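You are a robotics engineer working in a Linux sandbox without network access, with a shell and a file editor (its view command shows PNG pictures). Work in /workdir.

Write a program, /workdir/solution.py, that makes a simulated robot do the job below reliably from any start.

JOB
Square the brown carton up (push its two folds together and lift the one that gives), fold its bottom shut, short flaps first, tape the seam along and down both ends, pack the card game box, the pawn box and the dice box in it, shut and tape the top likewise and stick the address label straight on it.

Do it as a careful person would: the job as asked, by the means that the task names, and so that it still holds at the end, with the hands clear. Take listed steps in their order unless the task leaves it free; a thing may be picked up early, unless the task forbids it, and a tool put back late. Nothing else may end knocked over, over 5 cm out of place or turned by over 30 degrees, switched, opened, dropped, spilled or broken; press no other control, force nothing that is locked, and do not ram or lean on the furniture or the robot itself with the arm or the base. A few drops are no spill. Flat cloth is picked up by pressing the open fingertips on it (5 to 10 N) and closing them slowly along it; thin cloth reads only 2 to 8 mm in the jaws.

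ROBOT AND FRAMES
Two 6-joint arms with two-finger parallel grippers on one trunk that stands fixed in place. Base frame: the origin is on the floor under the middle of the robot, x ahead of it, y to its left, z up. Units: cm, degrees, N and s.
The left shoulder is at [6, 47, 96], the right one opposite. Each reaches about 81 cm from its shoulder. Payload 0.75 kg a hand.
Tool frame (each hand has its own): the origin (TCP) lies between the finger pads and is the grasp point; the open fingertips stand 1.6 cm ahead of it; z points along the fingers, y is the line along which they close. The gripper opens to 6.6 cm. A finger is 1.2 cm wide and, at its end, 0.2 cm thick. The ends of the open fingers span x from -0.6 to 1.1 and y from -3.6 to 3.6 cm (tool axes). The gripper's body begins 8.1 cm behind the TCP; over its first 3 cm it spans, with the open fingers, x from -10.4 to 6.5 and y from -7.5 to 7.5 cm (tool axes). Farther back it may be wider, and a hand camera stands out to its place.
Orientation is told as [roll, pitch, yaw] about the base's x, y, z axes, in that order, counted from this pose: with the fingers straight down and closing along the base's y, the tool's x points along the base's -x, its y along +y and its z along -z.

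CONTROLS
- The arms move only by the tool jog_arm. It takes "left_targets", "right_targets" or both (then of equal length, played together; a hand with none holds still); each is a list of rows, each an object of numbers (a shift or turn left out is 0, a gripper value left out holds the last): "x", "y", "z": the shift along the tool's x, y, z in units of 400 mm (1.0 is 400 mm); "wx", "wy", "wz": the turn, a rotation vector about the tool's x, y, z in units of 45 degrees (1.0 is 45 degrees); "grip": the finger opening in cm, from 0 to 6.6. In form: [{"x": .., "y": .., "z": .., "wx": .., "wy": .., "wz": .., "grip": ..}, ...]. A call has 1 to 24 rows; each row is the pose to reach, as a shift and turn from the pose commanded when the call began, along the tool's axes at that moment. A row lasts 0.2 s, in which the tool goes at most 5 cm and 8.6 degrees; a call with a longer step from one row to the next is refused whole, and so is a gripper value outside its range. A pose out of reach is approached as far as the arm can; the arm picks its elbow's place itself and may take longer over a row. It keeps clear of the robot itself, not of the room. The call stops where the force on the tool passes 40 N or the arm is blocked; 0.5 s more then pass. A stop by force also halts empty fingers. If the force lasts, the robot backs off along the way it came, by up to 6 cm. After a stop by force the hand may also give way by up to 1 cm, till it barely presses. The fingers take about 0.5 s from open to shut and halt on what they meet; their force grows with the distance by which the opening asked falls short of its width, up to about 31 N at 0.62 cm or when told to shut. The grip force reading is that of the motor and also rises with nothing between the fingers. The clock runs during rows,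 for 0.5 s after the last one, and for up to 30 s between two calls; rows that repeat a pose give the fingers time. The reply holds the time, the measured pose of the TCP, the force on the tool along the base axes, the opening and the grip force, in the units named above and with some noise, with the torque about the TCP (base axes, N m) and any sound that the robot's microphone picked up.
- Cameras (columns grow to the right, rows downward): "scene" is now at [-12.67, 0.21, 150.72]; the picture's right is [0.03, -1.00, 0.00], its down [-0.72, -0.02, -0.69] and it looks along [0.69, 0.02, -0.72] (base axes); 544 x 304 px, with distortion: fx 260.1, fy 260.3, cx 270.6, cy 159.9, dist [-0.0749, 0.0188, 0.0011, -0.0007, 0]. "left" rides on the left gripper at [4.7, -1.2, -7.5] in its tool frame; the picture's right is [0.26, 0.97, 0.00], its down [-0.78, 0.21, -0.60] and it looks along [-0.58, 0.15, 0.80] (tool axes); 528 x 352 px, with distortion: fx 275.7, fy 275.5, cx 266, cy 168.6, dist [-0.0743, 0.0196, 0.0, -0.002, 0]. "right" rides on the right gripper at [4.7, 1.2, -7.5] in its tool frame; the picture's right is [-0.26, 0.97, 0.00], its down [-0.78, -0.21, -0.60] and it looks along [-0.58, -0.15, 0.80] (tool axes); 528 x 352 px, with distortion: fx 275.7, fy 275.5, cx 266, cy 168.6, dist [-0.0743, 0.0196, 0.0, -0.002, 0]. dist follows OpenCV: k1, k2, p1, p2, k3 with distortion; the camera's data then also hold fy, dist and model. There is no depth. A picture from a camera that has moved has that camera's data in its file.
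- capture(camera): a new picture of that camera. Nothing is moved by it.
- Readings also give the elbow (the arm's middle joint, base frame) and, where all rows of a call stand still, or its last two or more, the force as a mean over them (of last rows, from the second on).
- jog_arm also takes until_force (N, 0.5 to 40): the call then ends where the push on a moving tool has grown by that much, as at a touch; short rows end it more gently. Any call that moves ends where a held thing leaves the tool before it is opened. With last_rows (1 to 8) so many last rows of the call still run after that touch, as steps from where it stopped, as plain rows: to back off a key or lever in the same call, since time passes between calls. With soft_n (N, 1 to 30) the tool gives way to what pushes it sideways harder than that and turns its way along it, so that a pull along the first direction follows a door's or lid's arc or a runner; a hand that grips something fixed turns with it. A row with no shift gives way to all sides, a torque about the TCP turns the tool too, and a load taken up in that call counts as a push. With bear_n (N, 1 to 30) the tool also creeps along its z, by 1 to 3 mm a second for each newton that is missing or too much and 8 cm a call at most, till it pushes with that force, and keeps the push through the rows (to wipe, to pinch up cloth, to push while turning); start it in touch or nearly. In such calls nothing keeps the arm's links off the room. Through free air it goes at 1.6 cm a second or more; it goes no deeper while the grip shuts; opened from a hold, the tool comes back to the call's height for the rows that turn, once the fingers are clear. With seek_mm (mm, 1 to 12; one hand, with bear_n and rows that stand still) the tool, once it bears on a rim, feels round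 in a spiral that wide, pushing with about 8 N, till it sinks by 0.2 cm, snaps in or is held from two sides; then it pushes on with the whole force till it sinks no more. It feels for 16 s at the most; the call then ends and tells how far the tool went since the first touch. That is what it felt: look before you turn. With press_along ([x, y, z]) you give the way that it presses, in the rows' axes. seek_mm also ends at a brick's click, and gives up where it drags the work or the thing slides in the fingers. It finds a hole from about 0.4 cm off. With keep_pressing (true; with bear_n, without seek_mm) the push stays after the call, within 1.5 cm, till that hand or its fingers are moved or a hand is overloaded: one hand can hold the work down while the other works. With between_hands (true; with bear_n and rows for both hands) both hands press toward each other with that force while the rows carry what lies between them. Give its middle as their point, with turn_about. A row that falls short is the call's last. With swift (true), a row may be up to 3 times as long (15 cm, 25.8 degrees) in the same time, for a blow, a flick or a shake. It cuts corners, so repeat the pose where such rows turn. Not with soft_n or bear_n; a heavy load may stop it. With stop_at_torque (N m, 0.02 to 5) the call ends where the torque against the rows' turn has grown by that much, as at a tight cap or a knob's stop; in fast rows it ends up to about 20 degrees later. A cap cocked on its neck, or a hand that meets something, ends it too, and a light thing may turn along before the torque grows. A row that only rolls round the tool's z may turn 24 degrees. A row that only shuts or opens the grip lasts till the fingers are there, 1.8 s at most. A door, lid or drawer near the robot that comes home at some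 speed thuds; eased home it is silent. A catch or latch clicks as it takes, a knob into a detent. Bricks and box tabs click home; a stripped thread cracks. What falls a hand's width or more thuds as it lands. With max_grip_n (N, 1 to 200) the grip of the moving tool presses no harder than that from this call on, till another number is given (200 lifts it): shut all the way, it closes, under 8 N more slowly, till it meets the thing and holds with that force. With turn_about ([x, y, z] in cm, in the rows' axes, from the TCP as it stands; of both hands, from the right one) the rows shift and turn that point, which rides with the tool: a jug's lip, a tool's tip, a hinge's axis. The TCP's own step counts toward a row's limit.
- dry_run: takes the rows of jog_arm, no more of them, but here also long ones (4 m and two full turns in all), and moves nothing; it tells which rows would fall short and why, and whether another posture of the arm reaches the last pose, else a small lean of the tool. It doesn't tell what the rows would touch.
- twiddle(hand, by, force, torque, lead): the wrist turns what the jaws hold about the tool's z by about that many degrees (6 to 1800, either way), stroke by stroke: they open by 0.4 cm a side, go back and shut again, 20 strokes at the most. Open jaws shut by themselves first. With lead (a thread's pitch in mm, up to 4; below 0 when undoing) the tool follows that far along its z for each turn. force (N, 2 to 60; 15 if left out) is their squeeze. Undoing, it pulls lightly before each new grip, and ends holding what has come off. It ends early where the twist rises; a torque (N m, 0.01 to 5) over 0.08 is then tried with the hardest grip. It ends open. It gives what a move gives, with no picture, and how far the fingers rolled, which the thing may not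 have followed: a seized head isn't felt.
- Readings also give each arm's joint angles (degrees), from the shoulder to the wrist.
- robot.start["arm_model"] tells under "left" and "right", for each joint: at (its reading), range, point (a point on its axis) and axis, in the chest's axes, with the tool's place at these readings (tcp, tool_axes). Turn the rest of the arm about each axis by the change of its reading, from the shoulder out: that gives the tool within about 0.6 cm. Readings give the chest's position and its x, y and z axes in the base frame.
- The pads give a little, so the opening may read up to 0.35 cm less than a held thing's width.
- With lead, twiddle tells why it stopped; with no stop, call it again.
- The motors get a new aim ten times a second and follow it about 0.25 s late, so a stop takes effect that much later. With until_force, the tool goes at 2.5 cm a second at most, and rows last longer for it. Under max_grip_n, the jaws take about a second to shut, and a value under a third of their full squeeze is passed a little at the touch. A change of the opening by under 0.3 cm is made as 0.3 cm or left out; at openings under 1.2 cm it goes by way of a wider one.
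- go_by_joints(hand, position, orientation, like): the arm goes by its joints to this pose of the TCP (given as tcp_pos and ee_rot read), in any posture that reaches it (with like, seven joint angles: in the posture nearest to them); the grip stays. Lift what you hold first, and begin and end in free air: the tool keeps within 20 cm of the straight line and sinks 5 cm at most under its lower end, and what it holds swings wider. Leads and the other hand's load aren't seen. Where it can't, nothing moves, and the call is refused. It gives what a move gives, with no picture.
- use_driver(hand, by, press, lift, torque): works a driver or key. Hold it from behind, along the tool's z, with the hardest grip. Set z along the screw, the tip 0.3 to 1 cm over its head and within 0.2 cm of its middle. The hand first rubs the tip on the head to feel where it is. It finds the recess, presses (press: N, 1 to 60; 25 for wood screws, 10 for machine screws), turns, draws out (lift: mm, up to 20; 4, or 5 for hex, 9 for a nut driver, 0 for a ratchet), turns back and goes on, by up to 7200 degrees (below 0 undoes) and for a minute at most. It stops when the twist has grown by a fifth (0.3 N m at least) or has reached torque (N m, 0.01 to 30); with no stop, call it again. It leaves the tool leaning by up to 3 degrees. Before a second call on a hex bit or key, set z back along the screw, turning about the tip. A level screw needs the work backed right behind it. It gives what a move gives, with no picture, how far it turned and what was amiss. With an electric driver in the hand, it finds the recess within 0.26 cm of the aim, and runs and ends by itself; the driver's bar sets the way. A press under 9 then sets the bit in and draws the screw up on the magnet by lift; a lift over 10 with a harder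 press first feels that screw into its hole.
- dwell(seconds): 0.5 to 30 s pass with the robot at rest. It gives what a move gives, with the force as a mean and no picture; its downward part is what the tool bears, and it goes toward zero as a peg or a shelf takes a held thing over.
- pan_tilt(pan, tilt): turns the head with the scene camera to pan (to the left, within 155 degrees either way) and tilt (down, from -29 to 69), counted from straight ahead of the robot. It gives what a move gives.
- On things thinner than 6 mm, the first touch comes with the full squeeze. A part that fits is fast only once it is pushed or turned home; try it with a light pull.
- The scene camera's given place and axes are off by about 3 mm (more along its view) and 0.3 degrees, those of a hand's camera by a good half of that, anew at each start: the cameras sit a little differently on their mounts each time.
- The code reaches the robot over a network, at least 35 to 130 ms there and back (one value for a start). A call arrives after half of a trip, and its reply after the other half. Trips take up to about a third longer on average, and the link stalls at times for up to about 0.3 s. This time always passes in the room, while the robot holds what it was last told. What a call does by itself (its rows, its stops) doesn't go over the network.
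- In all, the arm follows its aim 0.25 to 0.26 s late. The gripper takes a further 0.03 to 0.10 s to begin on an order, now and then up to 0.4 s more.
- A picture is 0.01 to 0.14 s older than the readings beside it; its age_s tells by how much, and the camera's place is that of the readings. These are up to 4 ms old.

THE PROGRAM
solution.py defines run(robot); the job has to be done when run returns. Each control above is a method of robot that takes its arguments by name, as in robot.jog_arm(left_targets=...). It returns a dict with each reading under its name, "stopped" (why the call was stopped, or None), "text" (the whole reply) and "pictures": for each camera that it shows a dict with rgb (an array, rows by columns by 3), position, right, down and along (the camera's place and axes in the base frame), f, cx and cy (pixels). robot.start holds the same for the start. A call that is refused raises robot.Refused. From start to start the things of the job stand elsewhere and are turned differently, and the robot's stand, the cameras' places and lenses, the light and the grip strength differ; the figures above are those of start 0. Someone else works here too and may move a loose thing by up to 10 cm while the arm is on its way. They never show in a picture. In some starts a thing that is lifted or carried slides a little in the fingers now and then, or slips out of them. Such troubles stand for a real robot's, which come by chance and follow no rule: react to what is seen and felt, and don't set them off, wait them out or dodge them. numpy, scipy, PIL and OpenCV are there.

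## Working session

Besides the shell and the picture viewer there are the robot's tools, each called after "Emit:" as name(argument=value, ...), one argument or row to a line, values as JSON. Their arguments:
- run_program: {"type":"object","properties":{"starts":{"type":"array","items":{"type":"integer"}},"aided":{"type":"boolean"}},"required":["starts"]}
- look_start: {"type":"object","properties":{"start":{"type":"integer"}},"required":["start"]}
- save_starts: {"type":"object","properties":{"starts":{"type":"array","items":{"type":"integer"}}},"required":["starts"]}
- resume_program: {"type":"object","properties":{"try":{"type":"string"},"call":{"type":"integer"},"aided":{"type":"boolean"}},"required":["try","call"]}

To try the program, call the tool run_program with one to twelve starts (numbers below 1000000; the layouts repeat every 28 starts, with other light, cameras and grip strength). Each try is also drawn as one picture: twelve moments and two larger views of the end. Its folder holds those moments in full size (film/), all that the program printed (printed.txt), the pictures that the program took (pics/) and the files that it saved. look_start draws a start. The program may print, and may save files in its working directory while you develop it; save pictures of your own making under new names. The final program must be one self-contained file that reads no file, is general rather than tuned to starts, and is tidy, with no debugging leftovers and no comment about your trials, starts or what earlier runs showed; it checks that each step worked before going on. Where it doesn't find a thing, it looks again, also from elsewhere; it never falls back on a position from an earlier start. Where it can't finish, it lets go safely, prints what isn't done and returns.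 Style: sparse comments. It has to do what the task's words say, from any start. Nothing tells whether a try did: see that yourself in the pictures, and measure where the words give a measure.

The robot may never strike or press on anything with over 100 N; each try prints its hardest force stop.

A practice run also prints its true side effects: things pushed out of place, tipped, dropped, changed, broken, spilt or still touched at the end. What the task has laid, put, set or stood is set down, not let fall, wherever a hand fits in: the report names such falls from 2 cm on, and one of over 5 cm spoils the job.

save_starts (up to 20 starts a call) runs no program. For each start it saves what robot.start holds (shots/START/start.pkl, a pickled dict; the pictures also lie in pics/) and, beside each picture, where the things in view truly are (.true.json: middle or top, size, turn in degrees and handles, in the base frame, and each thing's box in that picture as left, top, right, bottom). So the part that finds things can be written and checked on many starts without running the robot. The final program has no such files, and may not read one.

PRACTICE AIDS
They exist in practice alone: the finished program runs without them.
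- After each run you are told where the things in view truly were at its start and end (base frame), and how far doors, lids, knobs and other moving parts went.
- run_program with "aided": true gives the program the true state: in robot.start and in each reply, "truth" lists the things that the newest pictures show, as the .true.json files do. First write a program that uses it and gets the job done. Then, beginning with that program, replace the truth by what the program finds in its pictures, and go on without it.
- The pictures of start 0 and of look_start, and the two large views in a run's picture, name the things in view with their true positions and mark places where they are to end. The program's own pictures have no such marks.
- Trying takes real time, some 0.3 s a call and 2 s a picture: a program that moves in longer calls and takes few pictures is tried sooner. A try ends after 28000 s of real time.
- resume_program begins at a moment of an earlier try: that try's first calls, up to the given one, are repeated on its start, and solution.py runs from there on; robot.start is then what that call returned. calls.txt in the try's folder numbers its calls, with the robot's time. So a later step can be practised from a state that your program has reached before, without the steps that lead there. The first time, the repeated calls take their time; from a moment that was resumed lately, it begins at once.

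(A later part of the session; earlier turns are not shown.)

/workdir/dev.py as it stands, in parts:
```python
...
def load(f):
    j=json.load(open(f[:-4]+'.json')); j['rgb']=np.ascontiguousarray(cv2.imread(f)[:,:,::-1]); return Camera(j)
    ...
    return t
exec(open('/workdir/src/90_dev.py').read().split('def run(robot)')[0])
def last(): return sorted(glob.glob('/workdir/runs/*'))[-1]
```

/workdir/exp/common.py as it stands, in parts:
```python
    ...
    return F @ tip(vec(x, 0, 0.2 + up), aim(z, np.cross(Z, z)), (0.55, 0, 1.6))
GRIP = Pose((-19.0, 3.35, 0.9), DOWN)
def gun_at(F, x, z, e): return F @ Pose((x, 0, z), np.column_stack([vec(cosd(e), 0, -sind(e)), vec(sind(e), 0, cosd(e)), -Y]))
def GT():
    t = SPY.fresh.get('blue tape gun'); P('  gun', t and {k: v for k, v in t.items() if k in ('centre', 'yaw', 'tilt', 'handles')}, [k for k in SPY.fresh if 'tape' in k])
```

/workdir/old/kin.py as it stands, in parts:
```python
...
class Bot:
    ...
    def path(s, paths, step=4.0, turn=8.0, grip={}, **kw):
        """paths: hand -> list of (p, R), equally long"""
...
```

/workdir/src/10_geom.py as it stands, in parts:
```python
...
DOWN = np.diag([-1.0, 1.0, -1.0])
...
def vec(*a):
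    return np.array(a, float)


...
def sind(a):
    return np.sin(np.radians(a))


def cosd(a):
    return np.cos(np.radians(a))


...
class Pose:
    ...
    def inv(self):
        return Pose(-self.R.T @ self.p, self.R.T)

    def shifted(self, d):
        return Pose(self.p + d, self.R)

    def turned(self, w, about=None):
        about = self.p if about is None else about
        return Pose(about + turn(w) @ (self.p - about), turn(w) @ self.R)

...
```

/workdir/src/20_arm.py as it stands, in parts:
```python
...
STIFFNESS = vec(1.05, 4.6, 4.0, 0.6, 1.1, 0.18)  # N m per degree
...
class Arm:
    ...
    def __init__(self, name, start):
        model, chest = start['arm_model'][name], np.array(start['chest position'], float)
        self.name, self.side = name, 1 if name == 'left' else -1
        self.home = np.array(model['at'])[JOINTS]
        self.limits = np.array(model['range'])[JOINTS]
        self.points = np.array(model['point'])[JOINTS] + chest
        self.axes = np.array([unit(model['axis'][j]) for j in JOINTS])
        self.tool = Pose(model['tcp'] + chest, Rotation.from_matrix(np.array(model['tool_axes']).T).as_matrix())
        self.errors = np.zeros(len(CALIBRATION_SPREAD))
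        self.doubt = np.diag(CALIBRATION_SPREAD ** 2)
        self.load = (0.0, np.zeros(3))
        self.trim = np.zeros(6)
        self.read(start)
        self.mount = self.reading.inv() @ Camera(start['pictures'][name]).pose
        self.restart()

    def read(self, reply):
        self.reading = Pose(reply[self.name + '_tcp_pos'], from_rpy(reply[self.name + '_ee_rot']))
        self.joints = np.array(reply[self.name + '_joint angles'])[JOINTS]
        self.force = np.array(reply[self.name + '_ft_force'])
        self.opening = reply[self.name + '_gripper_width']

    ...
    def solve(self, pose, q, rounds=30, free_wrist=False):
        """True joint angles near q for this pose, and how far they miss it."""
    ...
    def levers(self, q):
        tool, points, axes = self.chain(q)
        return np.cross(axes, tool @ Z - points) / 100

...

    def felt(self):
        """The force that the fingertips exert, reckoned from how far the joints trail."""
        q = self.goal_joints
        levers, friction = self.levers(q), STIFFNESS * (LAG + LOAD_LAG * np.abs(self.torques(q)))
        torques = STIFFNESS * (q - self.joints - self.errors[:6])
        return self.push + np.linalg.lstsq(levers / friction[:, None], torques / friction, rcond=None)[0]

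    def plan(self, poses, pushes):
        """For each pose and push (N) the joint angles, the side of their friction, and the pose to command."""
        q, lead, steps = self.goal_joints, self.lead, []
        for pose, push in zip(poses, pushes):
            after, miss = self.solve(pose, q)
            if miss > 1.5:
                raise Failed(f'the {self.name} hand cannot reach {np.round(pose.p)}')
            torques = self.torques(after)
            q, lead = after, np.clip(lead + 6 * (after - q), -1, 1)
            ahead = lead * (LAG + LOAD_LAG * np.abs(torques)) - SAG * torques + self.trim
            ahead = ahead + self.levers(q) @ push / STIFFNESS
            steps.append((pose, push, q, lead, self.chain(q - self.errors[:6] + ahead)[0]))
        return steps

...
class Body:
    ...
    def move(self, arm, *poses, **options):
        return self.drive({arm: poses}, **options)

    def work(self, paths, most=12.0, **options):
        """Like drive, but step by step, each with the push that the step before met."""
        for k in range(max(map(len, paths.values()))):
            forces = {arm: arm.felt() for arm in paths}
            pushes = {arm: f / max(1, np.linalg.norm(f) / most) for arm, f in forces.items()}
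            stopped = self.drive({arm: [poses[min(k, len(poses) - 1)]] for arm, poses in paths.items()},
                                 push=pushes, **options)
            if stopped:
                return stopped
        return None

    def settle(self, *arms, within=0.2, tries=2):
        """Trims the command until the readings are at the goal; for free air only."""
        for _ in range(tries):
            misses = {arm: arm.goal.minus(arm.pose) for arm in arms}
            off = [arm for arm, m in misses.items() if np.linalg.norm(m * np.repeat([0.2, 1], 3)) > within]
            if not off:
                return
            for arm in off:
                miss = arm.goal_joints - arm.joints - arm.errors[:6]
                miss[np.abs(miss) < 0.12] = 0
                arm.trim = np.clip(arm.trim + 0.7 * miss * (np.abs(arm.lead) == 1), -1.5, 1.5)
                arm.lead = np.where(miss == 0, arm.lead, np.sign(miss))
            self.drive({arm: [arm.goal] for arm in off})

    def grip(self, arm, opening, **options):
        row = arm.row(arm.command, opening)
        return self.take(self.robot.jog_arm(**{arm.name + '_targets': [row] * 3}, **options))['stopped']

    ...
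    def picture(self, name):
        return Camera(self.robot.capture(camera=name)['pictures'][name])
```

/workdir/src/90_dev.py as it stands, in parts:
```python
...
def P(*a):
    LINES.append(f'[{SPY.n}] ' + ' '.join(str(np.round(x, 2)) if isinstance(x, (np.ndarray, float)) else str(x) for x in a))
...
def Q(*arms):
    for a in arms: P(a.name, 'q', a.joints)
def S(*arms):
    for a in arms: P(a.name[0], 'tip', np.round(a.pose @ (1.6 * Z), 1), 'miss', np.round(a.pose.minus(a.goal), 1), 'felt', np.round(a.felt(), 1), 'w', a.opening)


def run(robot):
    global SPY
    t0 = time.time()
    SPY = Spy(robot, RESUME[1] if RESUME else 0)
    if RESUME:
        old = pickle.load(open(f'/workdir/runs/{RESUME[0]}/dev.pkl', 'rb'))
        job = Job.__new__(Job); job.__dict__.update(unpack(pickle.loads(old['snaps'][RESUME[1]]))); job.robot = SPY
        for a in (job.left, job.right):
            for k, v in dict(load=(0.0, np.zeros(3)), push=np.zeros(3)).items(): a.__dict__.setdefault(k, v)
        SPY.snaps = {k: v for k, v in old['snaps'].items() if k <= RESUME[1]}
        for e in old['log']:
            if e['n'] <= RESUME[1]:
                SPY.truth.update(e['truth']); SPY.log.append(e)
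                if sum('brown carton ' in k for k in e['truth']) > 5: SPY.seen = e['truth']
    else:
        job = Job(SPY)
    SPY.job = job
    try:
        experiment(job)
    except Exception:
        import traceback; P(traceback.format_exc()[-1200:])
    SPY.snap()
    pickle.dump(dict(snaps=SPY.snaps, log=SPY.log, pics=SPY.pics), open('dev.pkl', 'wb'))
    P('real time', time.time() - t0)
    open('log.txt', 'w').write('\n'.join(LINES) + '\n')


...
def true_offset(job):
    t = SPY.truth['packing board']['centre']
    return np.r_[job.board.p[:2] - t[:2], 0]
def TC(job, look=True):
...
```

```bash
cd /workdir && cat dry.py shape.py mont.py; cat runs/038_start0/log.txt; ls runs/038_start0 runs/038_start0/pics; python3 -c "
import json
d=json.load(open('shots/0/pics/000_scene.true.json')) if __import__('os').path.exists('shots/0/pics/000_scene.true.json') else None
for t in (d if isinstance(d,list) else d.get('things',d)):
    if 'carton ' not in t['name']: print(t)
"; ls shots
```

```text
# offline run of solution.py with a robot that follows exactly; catches reach errors
import sys, os, pickle, numpy as np
sys.path.insert(0, '/workdir'); import shape
g = {'__name__': 'sol'}
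src = open('/workdir/solution.py').read()
exec(compile(src, 'solution.py', 'exec'), g)
class Stub:
    class Refused(Exception): pass
    def __init__(s): s.start = pickle.load(open('/workdir/shots/0/start.pkl', 'rb')) if not g['RESUME'] else {}; s.t = 0; s.lo = {}; s.hi = {}
    def __getattr__(s, name):
        def call(**kw):
            job = g['SPY'].job; r = dict(stopped=None, text='', clock=s.t)
            tr = {}
            for a in (job.left, job.right):
                tr[a] = [(a.joints, a.opening)]
                q = a.joints; p = a.reading; w = a.opening
                rows = kw.get(a.name + '_targets')
                if rows:
                    last = g['Pose']()
                    for row in rows:
                        l = g['Pose'](40 * np.array([row[k] for k in 'xyz']), g['turn'](45 * np.array([row['w' + k] for k in 'xyz'])))
                        d = l.minus(last); last = l; w = row.get('grip', w)
                        if np.linalg.norm(d[:3]) > 8.6 or np.linalg.norm(d[3:]) > 5: print('ROW TOO LONG', g['SPY'].n, d.round(1))
                        p = a.command @ l; q2 = a.solve(p.shifted(a.errors[12:]), q)[0]
                        if abs(q2 - q).max() > 14: print('FAST JOINT', g['SPY'].n, a.name, (q2 - q).round(), q.round())
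                        q = q2; tr[a].append((q, w))
                        s.lo[a.name] = np.minimum(s.lo.get(a.name, q), q); s.hi[a.name] = np.maximum(s.hi.get(a.name, q), q)
                if kw.get('hand') == a.name: q = np.delete(kw['like'], 2); p = a.chain(q)[0]
                r.update({a.name + '_tcp_pos': p.p, a.name + '_ee_rot': g['to_rpy'](p.R), a.name + '_joint angles': np.insert(q, 2, 0), a.name + '_ft_force': [0, 0, 0], a.name + '_torque': [0, 0, 0], a.name + '_gripper_width': w})
            n = max(map(len, tr.values())); worst = {}
            for k in sorted(set(range(1, n, 3)) | {n - 1} - {0}):
                cl = {a: shape.cloud(a, t[min(k, len(t) - 1)][0] + a.errors[:6], t[min(k, len(t) - 1)][1]) for a, t in tr.items()}
                found = {'arms': shape.gap(*cl.values())}
                for a, c in cl.items():
                    found[a.name + ' table'] = min((round(float((v[:, 2] - np.where(v[:, 0] < 21, 83.3, 75.9)).min()), 1) + 1.5 * (p == 'finger'), p) for p, v in c.items())
                    for key, ob in job.__dict__.get('obstacles', {}).items(): found[a.name + ' ' + key] = shape.gap({p: v for p, v in c.items() if p != 'finger'}, {key: ob})
                for key, f in found.items(): worst[key] = min(worst.get(key, f), f)
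            for key, f in worst.items():
                if f[0] < (2.5 if key == 'arms' else 1.2): print('NEAR', g['SPY'].n + 1, key, *f)
            s.t += 0.6 + 0.2 * max(len(kw.get(k + '_targets', [])) for k in ('left', 'right')) + kw.get('seconds', 0)
            if name == 'capture': r['pictures'] = {kw['camera']: pickle.load(open('/workdir/shots/0/start.pkl', 'rb'))['pictures'][kw['camera']]}
            return r
        return call
os.makedirs('/workdir/tmp/dry', exist_ok=True); os.chdir('/workdir/tmp/dry')
r = Stub(); g['run'](r)
log = open('log.txt').read()
print(log if len(sys.argv) > 1 else log[log.index('Traceback'):] if 'Traceback' in log else 'ok', 'time', round(r.t))
for k in r.lo: print(k, r.lo[k].round(), r.hi[k].round())
# rough point clouds of the arms for offline clearance checks
import numpy as np
from scipy.spatial import cKDTree
def box(x, y, z, step=1.0):
    g = np.stack(np.meshgrid(*(np.linspace(a, b, max(2, int((b - a) / step) + 1)) for a, b in (x, y, z)), indexing='ij'), -1)
    m = np.zeros(g.shape[:3], bool); m[[0, -1]] = True; m[:, [0, -1]] = True; m[:, :, [0, -1]] = True
    return g[m]
FIXED = dict(rail=box((-2.5, 2.5), (-7.6, 7.6), (-10.3, -7.6)), d405=box((-11.5, -6.5), (-3, 3), (-14, -9.5)), mount=box((-7, -2.5), (-1.5, 1.5), (-14, -11)),
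             cam=box((2.5, 6.4), (-2.5, 2.5), (-9.5, -7.3)), body=box((-2.5, 2.5), (-3.5, 3.5), (-22, -10.3)))
def hand(w):
    pts = []
    for z in np.arange(1.6, -7.7, -0.6):
        f = min(1, (1.6 - z) / 6.6); hx = 0.55 + 2.25 * f; y0 = w / 2 + 0.07 * (1.6 - z); y1 = y0 + 0.2 + 2.1 * f
        pts += [(x, s * y, z) for s in (-1, 1) for x in np.linspace(-hx, hx, 3 + int(hx)) for y in (y0, y1)]
    return dict(FIXED, finger=np.array(pts))
def tube(a, b, r):
    d = (b - a) / np.linalg.norm(b - a); u = np.cross(d, [0.3, 0.5, 0.8]); u /= np.linalg.norm(u); v = np.cross(d, u)
    return np.array([a + (b - a) * t + r * (np.cos(k) * u + np.sin(k) * v) for t in np.linspace(0, 1, 20) for k in np.arange(8) * np.pi / 4])
def cloud(arm, q, w):
    tool, points, _ = arm.chain(q)
    parts = {k: tool @ v for k, v in hand(w).items()}
    parts['forearm'] = tube(points[2], tool @ np.array([0, 0, -20.]), 3); parts['upper'] = tube(points[1], points[2], 3.5)
    return parts
def gap(a, b):
    pa, pb = np.vstack(list(a.values())), np.vstack(list(b.values()))
    na, nb = (np.repeat(list(x), [len(v) for v in x.values()]) for x in (a, b))
    d, i = cKDTree(pb).query(pa); k = d.argmin()
    return round(float(d[k]), 1), str(na[k]), str(nb[i[k]])
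#!/usr/bin/env python3
"""mont.py out.png cols scale files...   (hand pictures are turned by 180 degrees)"""
import sys,cv2,numpy as np,os
out,cols,sc=sys.argv[1],int(sys.argv[2]),float(sys.argv[3])
ims=[]
for f in sys.argv[4:]:
    crop=None
    if ':' in f: f,c=f.split(':'); crop=list(map(int,c.split(',')))
    im=cv2.imread(f)
    b=os.path.basename(f)
    if ('left' in b or 'right' in b) and '/pics/' in f: im=im[::-1,::-1]
    if crop: im=im[crop[1]:crop[3],crop[0]:crop[2]]
    im=cv2.resize(im,None,fx=sc,fy=sc,interpolation=cv2.INTER_CUBIC if sc>1 else cv2.INTER_AREA)
    cv2.putText(im,b[:-4],(3,14),0,0.5,(0,255,255),1)
    ims.append(im)
H=max(i.shape[0] for i in ims);W=max(i.shape[1] for i in ims)
rows=(len(ims)+cols-1)//cols
o=np.zeros((rows*H,cols*W,3),np.uint8)
for k,i in enumerate(ims): o[k//cols*H:k//cols*H+i.shape[0],k%cols*W:k%cols*W+i.shape[1]]=i
cv2.imwrite(out,o)
[138]   C [ 43.2 -14.   89. ] yaw 3.3 z [ 0.  0. -1.] th 87.6 bottom l=96 r=96 f=90 b=90 top r=0 f=2 b=-1
[139] l tip [ 37.3 -14.5  94.8] miss [ 0.5  0.4  0.2 -0.2  0.1  0.3] felt [  4.9  -8.8 -13.5] w 6.59
[139] [-6.6 14.7 18.7]
[140]   C [ 43.  -13.9  89. ] yaw 2.6 z [-0. -0. -1.] th 87.6 bottom l=96 r=96 f=90 b=90 top l=-0 r=0 f=3 b=-0
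[141] l tip [ 37.2 -14.7  94.8] miss [ 0.2  0.3  0.2 -0.3 -0.1  0.3] felt [  5.4  -9.5 -15.5] w 6.59
[142]   C [ 43.  -14.1  89. ] yaw 2.6 z [-0. -0. -1.] th 87.6 bottom l=96 r=96 f=90 b=90 top l=-0 r=0 f=2 b=1
[147] r tip [ 38.7 -50.6  77.9] miss [-0.1  0.2 -0.1 -0.2  0.1 -0.2] felt [-1.6 -0.   7.6] w 2.17
[148] r tip [ 39.  -50.7  83.9] miss [-0.3  0.5 -0.1  0.1 -0.  -0.2] felt [ 1.3 -0.  -1.9] w 2.18
[148] [ 0.7  0.  -8.1] [-0.13, 0.18, 0.0]
[150]   gun {'centre': [43.4, -48.8, 83.1], 'yaw': 3.0, 'tilt': 18, 'handles': [[34.6, -51.0, 86.0]]} ['blue tape gun']
[151] r tip [ 49.9 -38.3 103.5] miss [-0.4  1.2  0.3 -0.   0.1 -0.5] felt [ 0.4 -0.4  1.4] w 2.17
[151] right q [-15.8  31.9  87.3  79.8 108.1  48.4]
[151] [ 2.3 -0.7 -4. ] [-0.23, 0.11, 0.13]
[152]   gun {'centre': [51.8, -36.1, 99.4], 'yaw': 80.0, 'tilt': 121, 'handles': [[49.2, -41.2, 107.0]]} ['blue tape gun']
[152] want [ 52.4  -38.85  99.01] [ 49.27 -39.   107.89]
[153] real time 48.03
runs/038_start0:
calls.txt
dev.pkl
film
film.png
log.txt
pics
printed.txt
solution.py

runs/038_start0/pics:
172_scene.json
172_scene.png
173_scene.json
173_scene.png
175_scene.json
175_scene.png
177_scene.json
177_scene.png
180_right.json
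180_right.png
184_right.json
184_right.png
185_scene.json
185_scene.png
187_scene.json
187_scene.png
188_left.json
188_left.png
{'name': 'card game box', 'centre': [38.0, 9.3, 77.0], 'size': [5.6, 9.0, 2.2], 'yaw': -94.0, 'tilt': 0, 'foot_top_z': [75.9, 78.1], 'box': [237, 189, 258, 215]}
{'name': 'pawn box', 'centre': [53.7, 5.5, 77.4], 'size': [5.2, 7.0, 3.0], 'yaw': -16.0, 'tilt': 0, 'foot_top_z': [75.9, 78.9], 'box': [250, 158, 272, 176]}
{'name': 'dice box', 'centre': [33.9, 17.3, 76.9], 'size': [4.0, 5.8, 2.0], 'yaw': -115.0, 'tilt': 0, 'foot_top_z': [75.9, 77.9], 'box': [212, 201, 233, 222]}
{'name': 'address label', 'centre': [60.5, 16.8, 83.4], 'size': [7.6, 11.4, 0.0], 'yaw': -97.0, 'tilt': 0, 'foot_top_z': [83.3, 83.5], 'box': [219, 132, 245, 154]}
{'name': 'packing board', 'centre': [47.5, -17.5, 75.4], 'size': [88.0, 38.0, 0.9], 'yaw': -97.0, 'tilt': 0, 'foot_top_z': [75.0, 75.9], 'box': [191, 141, 462, 248]}
{'name': 'label feeder', 'centre': [63.1, 16.5, 79.6], 'size': [12.0, 11.8, 7.5], 'yaw': -97.0, 'tilt': 0, 'foot_top_z': [75.9, 83.4], 'box': [216, 130, 253, 162]}
0
1
10
11
12
13
14
15
16
17
18
19
2
3
4
5
6
7
8
9
```

View /workdir/start0/pics/000_scene.png

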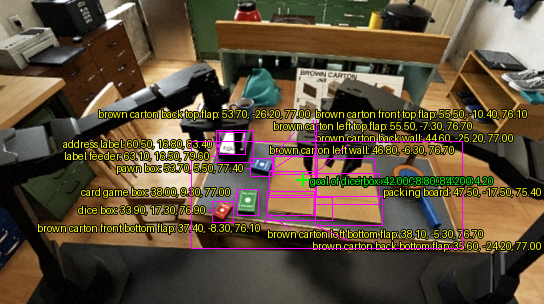

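```bash
cd /workdir && python3 mont.py tmp/m.png 2 1.6 runs/038_start0/pics/180_right.png runs/038_start0/pics/184_right.png runs/038_start0/pics/187_scene.png:200,60,480,280 runs/038_start0/pics/188_left.png; ls tmp | head -80; cat t_gun.py | head -40
```

```text
cal0.pkl
cal4.pkl
dry
fr.py
guncams.pkl
l0.png
l1.png
l2.png
l3.png
m.png
r0.png
r1.png
r2.png
r3.png
s0.png
s1.png
s2.png
s3.png
from t_cal import *
c0=V(47.5,-17.5,75.9); a=np.radians(-96.6); B=np.array([V(np.cos(a),np.sin(a),0),V(-np.sin(a),np.cos(a),0)])
cams={}
for n in ('008','010','013','015','017','021','023'):
    cam=load(f'runs/004_start0/pics/{n}_right.png'); sc,x,k=locate(cam,c0,B,[V(0,-1.3,-2.3,0,0,0)]); print(n,np.round(x,2),k); cams[n]=moved(cam,x)
d=pickle.load(open('tmp/cal0.pkl','rb'))
for i in (1,2,10,11,12): cams[i]=moved(Cam(d['log'][i]['pic']),d['log'][i]['x'])
cam=load(f'runs/003_start0/pics/010_right.png'); sc,x,k=locate(cam,c0,B,[V(0,-1.3,-2.3,0,0,0)]); cams['a']=moved(cam,x); print(np.round(x,2),k)
pickle.dump({k:c.__dict__ for k,c in cams.items()},open('tmp/guncams.pkl','wb'))
def rect(cam,z,x0,x1,y0,y1,S):
    x,y=np.meshgrid(np.arange(x1,x0,-1/S),np.arange(y0,y1,1/S))
    im=cam.sample(np.stack([x,y,0*x+z],-1)); im=(255*(im/255.)**.6).astype(np.uint8)
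    for k in range(x0,x1+1,2):
        cv2.line(im,(int((x1-k)*S),0),(int((x1-k)*S),im.shape[0]),(0,255,0) if k%10==0 else (0,120,0),1); cv2.putText(im,str(k),(int((x1-k)*S)+2,12),0,.4,(255,255,0),1)
    for k in range(y0,y1+1,2):
        cv2.line(im,(0,int((k-y0)*S)),(im.shape[1],int((k-y0)*S)),(0,255,0) if k%10==0 else (0,120,0),1); cv2.putText(im,str(k),(2,int((k-y0)*S)+12),0,.4,(255,255,0),1)
    return im
o=[rect(cams[k],z,26,62,-56,-40,24) for k,z in ((1,81.4),('013',81.4),('021',81.4),('a',81.4),(1,80.2),(1,76.2))]
save('tmp/m.png',np.vstack([np.hstack(o[i:i+2]) for i in (0,2,4)]))
```

View /workdir/tmp/m.png

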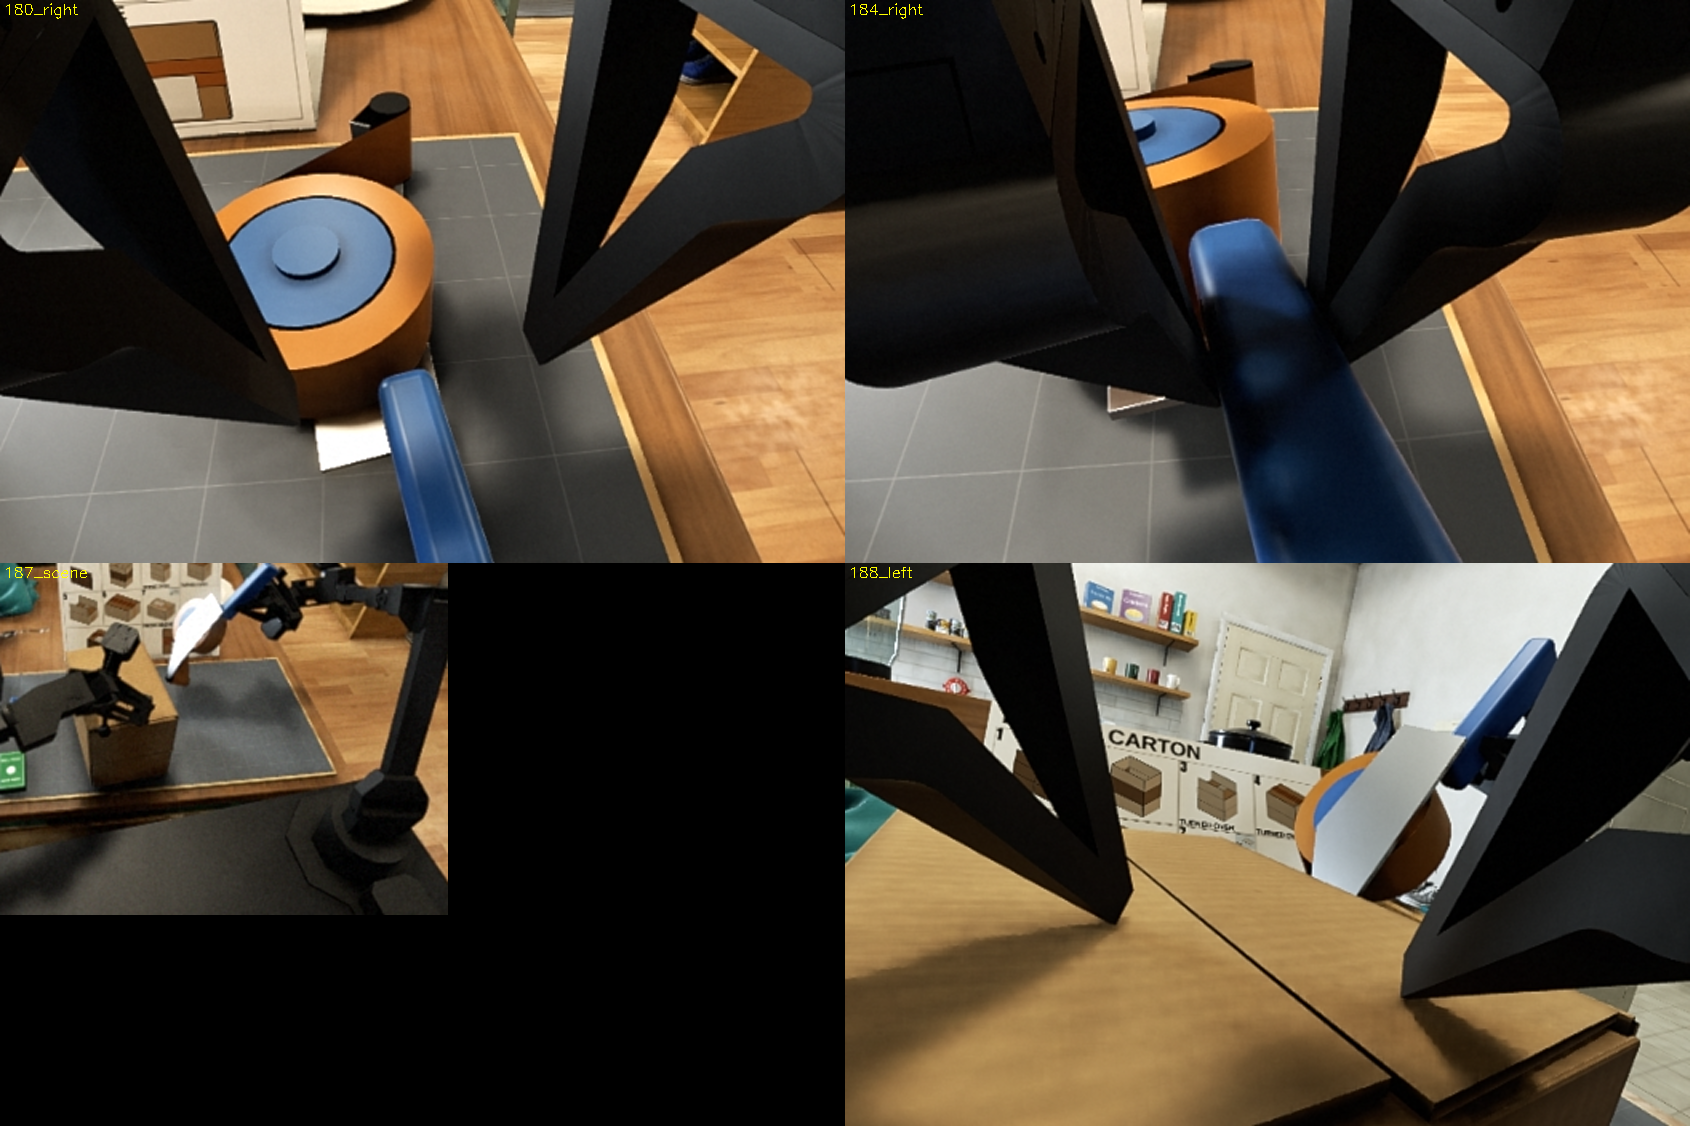

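```bash
cd /workdir && python3 - <<'E'
import json,glob,pickle
for s in range(20):
    st=pickle.load(open(f'shots/{s}/start.pkl','rb'))
    th={}
    for f in glob.glob(f'shots/{s}/pics/*.true.json'):
        d=json.load(open(f))
        for t in (d if isinstance(d,list) else d.get('things',d)): th[t['name']]=t
    g=th.get('blue tape gun'); b=th.get('packing board'); w=th.get('brown carton front wall') or th.get('brown carton back wall')
    print(s,'board',b and (b['centre'][:2],round(b['yaw']+90)),'gun',g and (g['centre'][:2],g['yaw'],g['handles'][0][:2]), [k for k in th if 'carton' not in k and k not in ('packing board','blue tape gun','card game box','pawn box','dice box','address label','label feeder')])
E
sed -n 1,12p runs/038_start0/calls.txt | cut -c1-150; tail -12 runs/038_start0/calls.txt | cut -c1-150
```

```text
0 board ([47.5, -17.5], -7) gun None []
1 board ([48.4, -22.1], -14) gun None []
2 board ([52.9, -4.9], 15) gun None []
3 board ([50.4, -20.2], 5) gun None []
4 board ([45.1, -7.5], 4) gun None []
5 board ([44.8, -22.7], 2) gun None []
6 board ([47.6, -11.9], 7) gun None []
7 board ([48.3, -12.9], 6) gun None []
8 board ([48.6, -18.1], -4) gun ([45.9, -49.6], 6.0, [36.8, -52.4]) []
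9 board ([47.0, -24.5], -4) gun None []
10 board ([49.9, -15.4], 11) gun None []
11 board ([44.7, -23.1], -6) gun ([40.6, -54.5], 4.0, [31.3, -56.8]) []
12 board ([49.8, -10.0], -10) gun None []
13 board ([47.9, -14.5], -11) gun ([41.6, -45.4], -1.0, [32.2, -47.1]) []
14 board ([45.1, -22.4], -7) gun ([40.7, -53.7], 3.0, [31.5, -55.9]) []
15 board ([47.5, -9.1], 10) gun None []
16 board ([49.4, -11.8], 5) gun None []
17 board ([47.4, -16.6], 6) gun None []
18 board ([50.5, -23.9], -8) gun ([45.4, -55.1], 2.0, [36.1, -57.1]) []
19 board ([49.9, -8.6], -1) gun None []
1 1.4 s go_by_joints
2 3.0 s go_by_joints
3 4.8 s jog_arm
4 6.0 s pan_tilt
5 6.0 s capture
6 9.3 s jog_arm
7 9.3 s capture
8 10.3 s capture
9 15.0 s jog_arm
10 15.0 s capture
11 15.2 s capture
12 20.3 s jog_arm
142 210.1 s capture
143 212.1 s jog_arm
144 214.3 s jog_arm
145 214.3 s capture
146 216.3 s jog_arm
147 218.1 s jog_arm
148 219.9 s jog_arm
149 219.9 s capture
150 220.0 s capture
151 225.2 s jog_arm
152 225.2 s capture
153 225.3 s capture
```

```bash
cd /workdir && python3 - <<'E'
import re
s=open('src/20_arm.py').read()
s=s.replace("        self.load = (0.0, np.zeros(3))\n","        self.load, self.contact = (0.0, np.zeros(3)), Z\n")
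s=s.replace("tool @ Z - points","tool @ self.contact - points")
a=s.index("    def felt(self):"); b=s.index("    def plan(self")
s=s[:a]+'''    def twist(self):
        """The torque (N m) that the hand exerts about its own axis, from how far that joint trails."""
        ahead = self.solve(self.command.shifted(self.errors[12:]), self.joints)[0]
        return STIFFNESS[5] * (ahead[5] - self.joints[5])

'''+s[b:]
a=s.index("    def work(self"); b=s.index("    def settle(self")
s=s[:a]+s[b:]
open('src/20_arm.py','w').write(s)
s=open('src/90_dev.py').read()
s=s.replace("'felt', np.round(a.felt(), 1), ","'tw', round(a.twist(), 2), 'F', a.force, ")
s=s.replace("push=np.zeros(3)).items()","push=np.zeros(3), contact=Z).items()")
open('src/90_dev.py','w').write(s)
s=open('exp/common.py').read()
s=s.replace("GRIP = Pose((-19.0, 3.35, 0.9), DOWN)","GRIP = Pose((-19.3, 3.35, -0.2), DOWN)")
s=s[:s.index("def GT()")]+'''def GT(j=None):
    t = SPY.fresh.get('blue tape gun')
    if t and j:
        K = j.right.pose @ GRIP.inv(); o = true_offset(j)
        P('  gun in hand: centre', K.inv() @ (t['centre'] + o) - vec(-14.15, 5.1, 0), 'handle', K.inv() @ (t['handles'][0] + o) - vec(-23.4, 3.35, 0), 'roller by arm', K.p)
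    P('  gun', t and {k: v for k, v in t.items() if k in ('centre', 'yaw', 'tilt')}, [(k, v) for k, v in SPY.fresh.items() if 'tape' in k and 'gun' not in k])
def tipped(G, t):
    corner = G @ vec(1.0, -0.5, -2.9)
    return G.turned(G.R @ vec(cosd(25), sind(25), 0) * 55 * t, corner).turned(Z * t * (-15 - G.yaw), corner)
'''
open('exp/common.py','w').write(s)
E
cat > exp/b.py <<'E'
def experiment(j):
    L, R = j.left, j.right
    F, G = j.planned, j.gun
    j.move(R, G @ GRIP, speed=6); j.grip(R, 0); S(R)
    R.load = (0.2, GRIP.inv() @ vec(-15, 4.5, 0))
    j.move(R, *[tipped(G, t) @ GRIP for t in np.linspace(0, 1, 7)[1:]], speed=6, spin=20); S(R); j.picture('scene'); GT(j)
    R.load = (0.35, GRIP.inv() @ vec(-12, 4.5, 0))
    up = gun_at(F.shifted(-22 * Y), 13, -3, 80)
    j.move(R, R.goal.shifted(6 * Z), up @ GRIP, speed=10); S(R); Q(R); j.picture('scene'); GT(j); j.picture('right')
    j.move(R, gun_at(F.shifted(-20 * Y), 17, -5, 95) @ GRIP, gun_at(F, 17, -5, 95) @ GRIP, speed=10); j.settle(R); S(R); Q(R); j.picture('scene'); GT(j)
    j.picture('right'); j.picture('left')
    for x in (14, 13, 12, 11, 10):
        j.move(R, gun_at(F, x, -5, 95) @ GRIP, speed=3); S(R); P('roller', F.inv() @ (R.pose @ GRIP.inv()).p)
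    P(SPY.last['text']); TC(j); GT(j); j.picture('right')
E
./mk exp/b.py 038_start0 145
```

```text
Traceback (most recent call last):
  File "solution.py", line 671, in run
    experiment(job)
    ~~~~~~~~~~^^^^^
  File "solution.py", line 772, in experiment
    j.move(R, gun_at(F.shifted(-20 * Y), 17, -5, 95) @ GRIP, gun_at(F, 17, -5, 95) @ GRIP, speed=10); j.settle(R); S(R); Q(R); j.picture('scene'); GT(j)
    ~~~~~~^^^^^^^^^^^^^^^^^^^^^^^^^^^^^^^^^^^^^^^^^^^^^^^^^^^^^^^^^^^^^^^^^^^^^^^^^^^^^^^^^^^^^^^^^^
  File "solution.py", line 379, in move
    return self.drive({arm: poses}, **options)
           ~~~~~~~~~~^^^^^^^^^^^^^^^^^^^^^^^^^
  File "solution.py", line 362, in drive
    plans = {arm: arm.plan(poses[1:], [arm.push + (pushes[arm] - arm.push) * min(1, i / ramp)
                  ~~~~~~~~^^^^^^^^^^^^^^^^^^^^^^^^^^^^^^^^^^^^^^^^^^^^^^^^^^^^^^^^^^^^^^^^^^^
  File "solution.py", line 322, in plan
    raise Failed(f'the {self.name} hand cannot reach {np.round(pose.p)}')
sol.Failed: the right hand cannot reach [ 65. -33. 108.]

[152] real time 0.33
 time 13
right [-28.   7.  64.  -0.  38. -31.] [ -6.  36. 125.  88. 111.  66.]
```

```bash
cd /workdir && cat > exp/b.py <<'E'
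def experiment(j):
    L, R = j.left, j.right
    F, G = j.planned, j.gun
    j.move(R, G @ GRIP, speed=6); j.grip(R, 0); S(R)
    R.load = (0.2, GRIP.inv() @ vec(-15, 4.5, 0))
    j.move(R, *[tipped(G, t) @ GRIP for t in np.linspace(0, 1, 7)[1:]], speed=6, spin=20); S(R); j.picture('scene'); GT(j)
    R.load = (0.35, GRIP.inv() @ vec(-12, 4.5, 0))
    up = gun_at(F.shifted(-16 * Y), 6, -2, 80)
    j.move(R, R.goal.shifted(6 * Z), up @ GRIP, speed=10); S(R); Q(R); j.picture('scene'); GT(j); j.picture('right')
    j.move(R, gun_at(F.shifted(-13 * Y), 14, -2, 80) @ GRIP, gun_at(F, 14.5, -2, 85) @ GRIP, gun_at(F, 14.5, -5, 88) @ GRIP, speed=10); j.settle(R); S(R); Q(R); j.picture('scene'); GT(j)
    j.picture('right'); j.picture('left')
    for x in (13, 12, 11, 10):
        j.move(R, gun_at(F, x, -5, 88) @ GRIP, speed=3); S(R); P('roller', F.inv() @ (R.pose @ GRIP.inv()).p)
    P(SPY.last['text']); TC(j); GT(j); j.picture('right')
E
./mk exp/b.py 038_start0 145
```

```text
ok time 26
right [-28.   7.  39.  -0.  38. -31.] [ 15.  52. 125.  93. 108.  84.]
```

Emit:
resume_program(
  try="038_start0",
  call=145,
  aided=true,
)

```text
start 0: the program ran to its end; ended at 236 s after 19 calls; force stops 0; side effects: swap carton back bottom is still touched; swap carton front bottom is still touched; swap gun is still touched; picture: runs/039_start0/film.png
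truly, at the start (base frame, cm): card game box middle [38.0, 9.3, 77.0], turned -94.0 degrees; brown carton inside top [42.0, -8.8, 84.2], turned -97.0 degrees; pawn box middle [53.7, 5.5, 77.4], turned -16.0 degrees; dice box middle [33.9, 17.3, 76.9], turned -115.0 degrees; address label middle [60.5, 16.8, 83.4], turned -97.0 degrees; brown carton front bottom flap middle [37.4, -8.3, 76.1], turned to 0.0 degrees (shut 90.0, open 0.0); brown carton left bottom flap middle [38.1, -5.3, 76.7], turned to 0.0 degrees (shut 90.0, open 0.0); brown carton back bottom flap middle [35.6, -24.2, 77.0], turned to 0.0 degrees (shut 90.0, open 0.0); brown carton left wall middle [46.8, -6.3, 76.7], turned to 2.0 degrees (shut 90.0, open 0.0); brown carton back wall middle [44.6, -25.2, 77.0], turned to 178.0 degrees (shut 90.0, open 0.0); packing board middle [47.5, -17.5, 75.4], turned -97.0 degrees; label feeder middle [63.1, 16.5, 79.6], turned -97.0 degrees; brown carton left top flap middle [55.5, -7.3, 76.7], turned to 0.0 degrees (shut 90.0, open 0.0); brown carton front top flap middle [55.5, -10.4, 76.1], turned to 0.0 degrees (shut 90.0, open 0.0); brown carton back top flap middle [53.7, -26.2, 77.0], turned to 0.0 degrees (shut 90.0, open 0.0)
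truly, at the end (base frame, cm): brown carton middle [42.6, -6.1, 89.0], turned -177.0 degrees; card game box middle [38.0, 9.3, 77.0], turned -94.0 degrees; brown carton inside top [43.0, -14.3, 93.5], turned -177.0 degrees; dice box middle [33.9, 17.3, 76.9], turned -115.0 degrees; address label middle [60.5, 16.8, 83.4], turned -97.0 degrees; brown carton right bottom flap middle [35.5, -14.8, 93.3], turned to 96.3 degrees (shut 90.0, open 0.0); brown carton back bottom flap middle [42.5, -18.4, 94.1], turned to 90.4 degrees (shut 90.0, open 0.0); brown carton front bottom flap middle [42.8, -10.2, 94.1], turned to 90.4 degrees (shut 90.0, open 0.0); blue tape gun middle [58.4, -13.9, 103.2], turned 12.0 degrees; brown carton right wall middle [31.5, -14.8, 89.0], turned to 87.6 degrees (shut 90.0, open 0.0); brown carton back wall middle [42.7, -22.5, 89.0], turned to 92.4 degrees (shut 90.0, open 0.0); brown carton left bottom flap middle [49.8, -13.8, 93.3], turned to 96.2 degrees (shut 90.0, open 0.0); brown carton right top flap middle [31.5, -14.8, 80.3], turned to 0.0 degrees (shut 90.0, open 0.0); brown carton front top flap middle [42.6, -6.2, 79.9], turned to 1.2 degrees (shut 90.0, open 0.0); brown carton left wall middle [53.8, -13.8, 89.0], turned to 87.6 degrees (shut 90.0, open 0.0); packing board middle [47.5, -17.5, 75.4], turned -97.0 degrees
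truly, parts that move: brown carton front bottom flap turns from 90 (shut) to 0 (open) degrees: 0 at the start, 0 to 90.4 on the way, 90.4 at the end; brown carton left bottom flap turns from 90 (shut) to 0 (open) degrees: 0 at the start, 0 to 96.2 on the way, 96.2 at the end; brown carton back bottom flap turns from 90 (shut) to 0 (open) degrees: 0 at the start, 0 to 90.5 on the way, 90.4 at the end; brown carton left wall turns from 90 (shut) to 0 (open) degrees: 2 at the start, 2 to 87.6 on the way, 87.6 at the end; brown carton back wall turns from 90 (shut) to 0 (open) degrees: 178 at the start, 92.4 to 178 on the way, 92.4 at the end; brown carton left top flap turns from 90 (shut) to 0 (open) degrees: 0 at the start, 0 to 0 on the way, 0 at the end; brown carton front top flap turns from 90 (shut) to 0 (open) degrees: 0 at the start, 0 to 2.9 on the way, 1.2 at the end; brown carton back top flap turns from 90 (shut) to 0 (open) degrees: 0 at the start, 0 to 1 on the way, 1 at the end
```

```bash
cd /workdir && ./lg; ./see 3 1.2
```

```text
runs/039_start0
[147] r tip [ 38.4 -50.7  76.8] miss [-0.   0.3  0.1 -0.2 -0.  -0.2] tw 0.02 F [-0.6  0.7  1.7] w 2.17
[148] r tip [ 41.5 -50.5  86.2] miss [-0.3  0.3 -0.1 -0.1 -0.2 -0.2] tw -0.1 F [-4.1  2.3 -2. ] w 2.17
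[149]   gun in hand: centre [0.29 0.   0.1 ] handle [0.15 0.1  0.13] roller by arm [ 58.61 -55.55  78.02]
[149]   gun {'centre': [47.0, -51.6, 86.7], 'yaw': -5.0, 'tilt': 55} []
[150] r tip [ 48.9 -27.6 111.5] miss [-0.3  0.9  0.2 -0.1  0.2 -0. ] tw -0.13 F [ 1.6 -1.  -7.3] w 2.17
[150] right q [-2.9 20.7 89.3 87.4 97.3 58.5]
[151]   gun in hand: centre [ 0.24 -0.03  0.06] handle [0.21 0.06 0.21] roller by arm [ 48.78 -29.53  91.97]
[151]   gun {'centre': [51.2, -29.5, 106.5], 'yaw': 7.0, 'tilt': 90} []
[155] r tip [ 60.2 -11.2 108.1] miss [-0.1  0.2  0.2 -0.1  0.  -0.3] tw -0.17 F [14.   4.  -4.7] w 2.17
[155] right q [14.3 52.4 40.2 90.2 80.4 83.4]
[156]   gun in hand: centre [ 0.34 -0.02  0.07] handle [0.23 0.1  0.17] roller by arm [ 57.54 -13.2   88.74]
[156]   gun {'centre': [61.8, -13.1, 102.7], 'yaw': 29.0, 'tilt': 91} []
[159] r tip [ 58.6 -11.2 108.2] miss [-0.2  0.1  0.4 -0.2  0.1 -0.2] tw -0.19 F [12.   3.2 -6. ] w 2.17
[159] roller [12.78 -0.02 -5.16]
[160] r tip [ 57.7 -11.5 108.3] miss [-0.2 -1.7  0.2 -0.  -0.1 -0. ] tw 0.07 F [12.8  3.3 -4.7] w 2.17
[160] roller [12.52 -0.2  -5.12]
[161] r tip [ 57.1 -11.7 108.4] miss [ 0.  -2.9 -0.3  0.3 -0.3 -0. ] tw 0.27 F [12.1  2.6 -3.8] w 2.17
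[161] roller [12.26 -0.36 -5.12]
[162] r tip [ 56.2 -12.  108.4] miss [ 0.1 -4.3 -0.7  0.5 -0.5  0. ] tw 0.55 F [12.9  1.9 -6.4] w 2.17
[162] roller [11.91 -0.59 -5.13]
[162] clock: 235.5
left_tcp_pos: [35.49, -14.78, 96.26]
left_ee_rot: [4.4, -46.3, -46.4]
left_ft_force: [-2.6, 5.9, 18.0]
left_torque: [0.04, -0.03, 0.11]
left_gripper_width: 6.59
left_gripper_force: 0.7
left_joint angles: [70.6, 45.9, 0.0, 49.1, -29.9, 46.9, 39.1]
left_elbow: [14.49, 22.8, 112.59]
right_tcp_pos: [55.94, -13.71, 108.47]
right_ee_rot: [90.1, 81.5, 4.0]
right_ft_force: [12.9, 1.9, -6.4]
right_torque: [0.0, -0.7, 0.07]
right_gripper_width: 2.17
right_gripper_force: 31.2
right_joint angles: [14.6, 39.8, 0.0, 63.2, 92.5, 79.6, 68.2]
right_elbow: [29.01, -40.99, 115.2]
right joints allow a turn about the tool's z of: [100.0, -240.0]
chest position: [-0.01, 0.01, 96.01]
chest axes: [[1.0, 0.0, 0.0001], [0.0, 1.0, -0.0001], [-0.0001, 0.0001, 1.0]]
head pan, tilt: [-12.0, 50.0]
[163]   C [ 43.  -14.2  89. ] yaw 2.6 z [-0. -0. -1.] th 87.6 bottom l=96 r=96 f=90 b=90 top r=0 f=1
[163]   gun in hand: centre [0.29 0.13 0.04] handle [ 0.27 -0.02  0.22] roller by arm [ 55.13 -13.9   88.84]
[163]   gun {'centre': [58.4, -13.9, 103.2], 'yaw': 12.0, 'tilt': 91} []
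[164] real time 45.68
```

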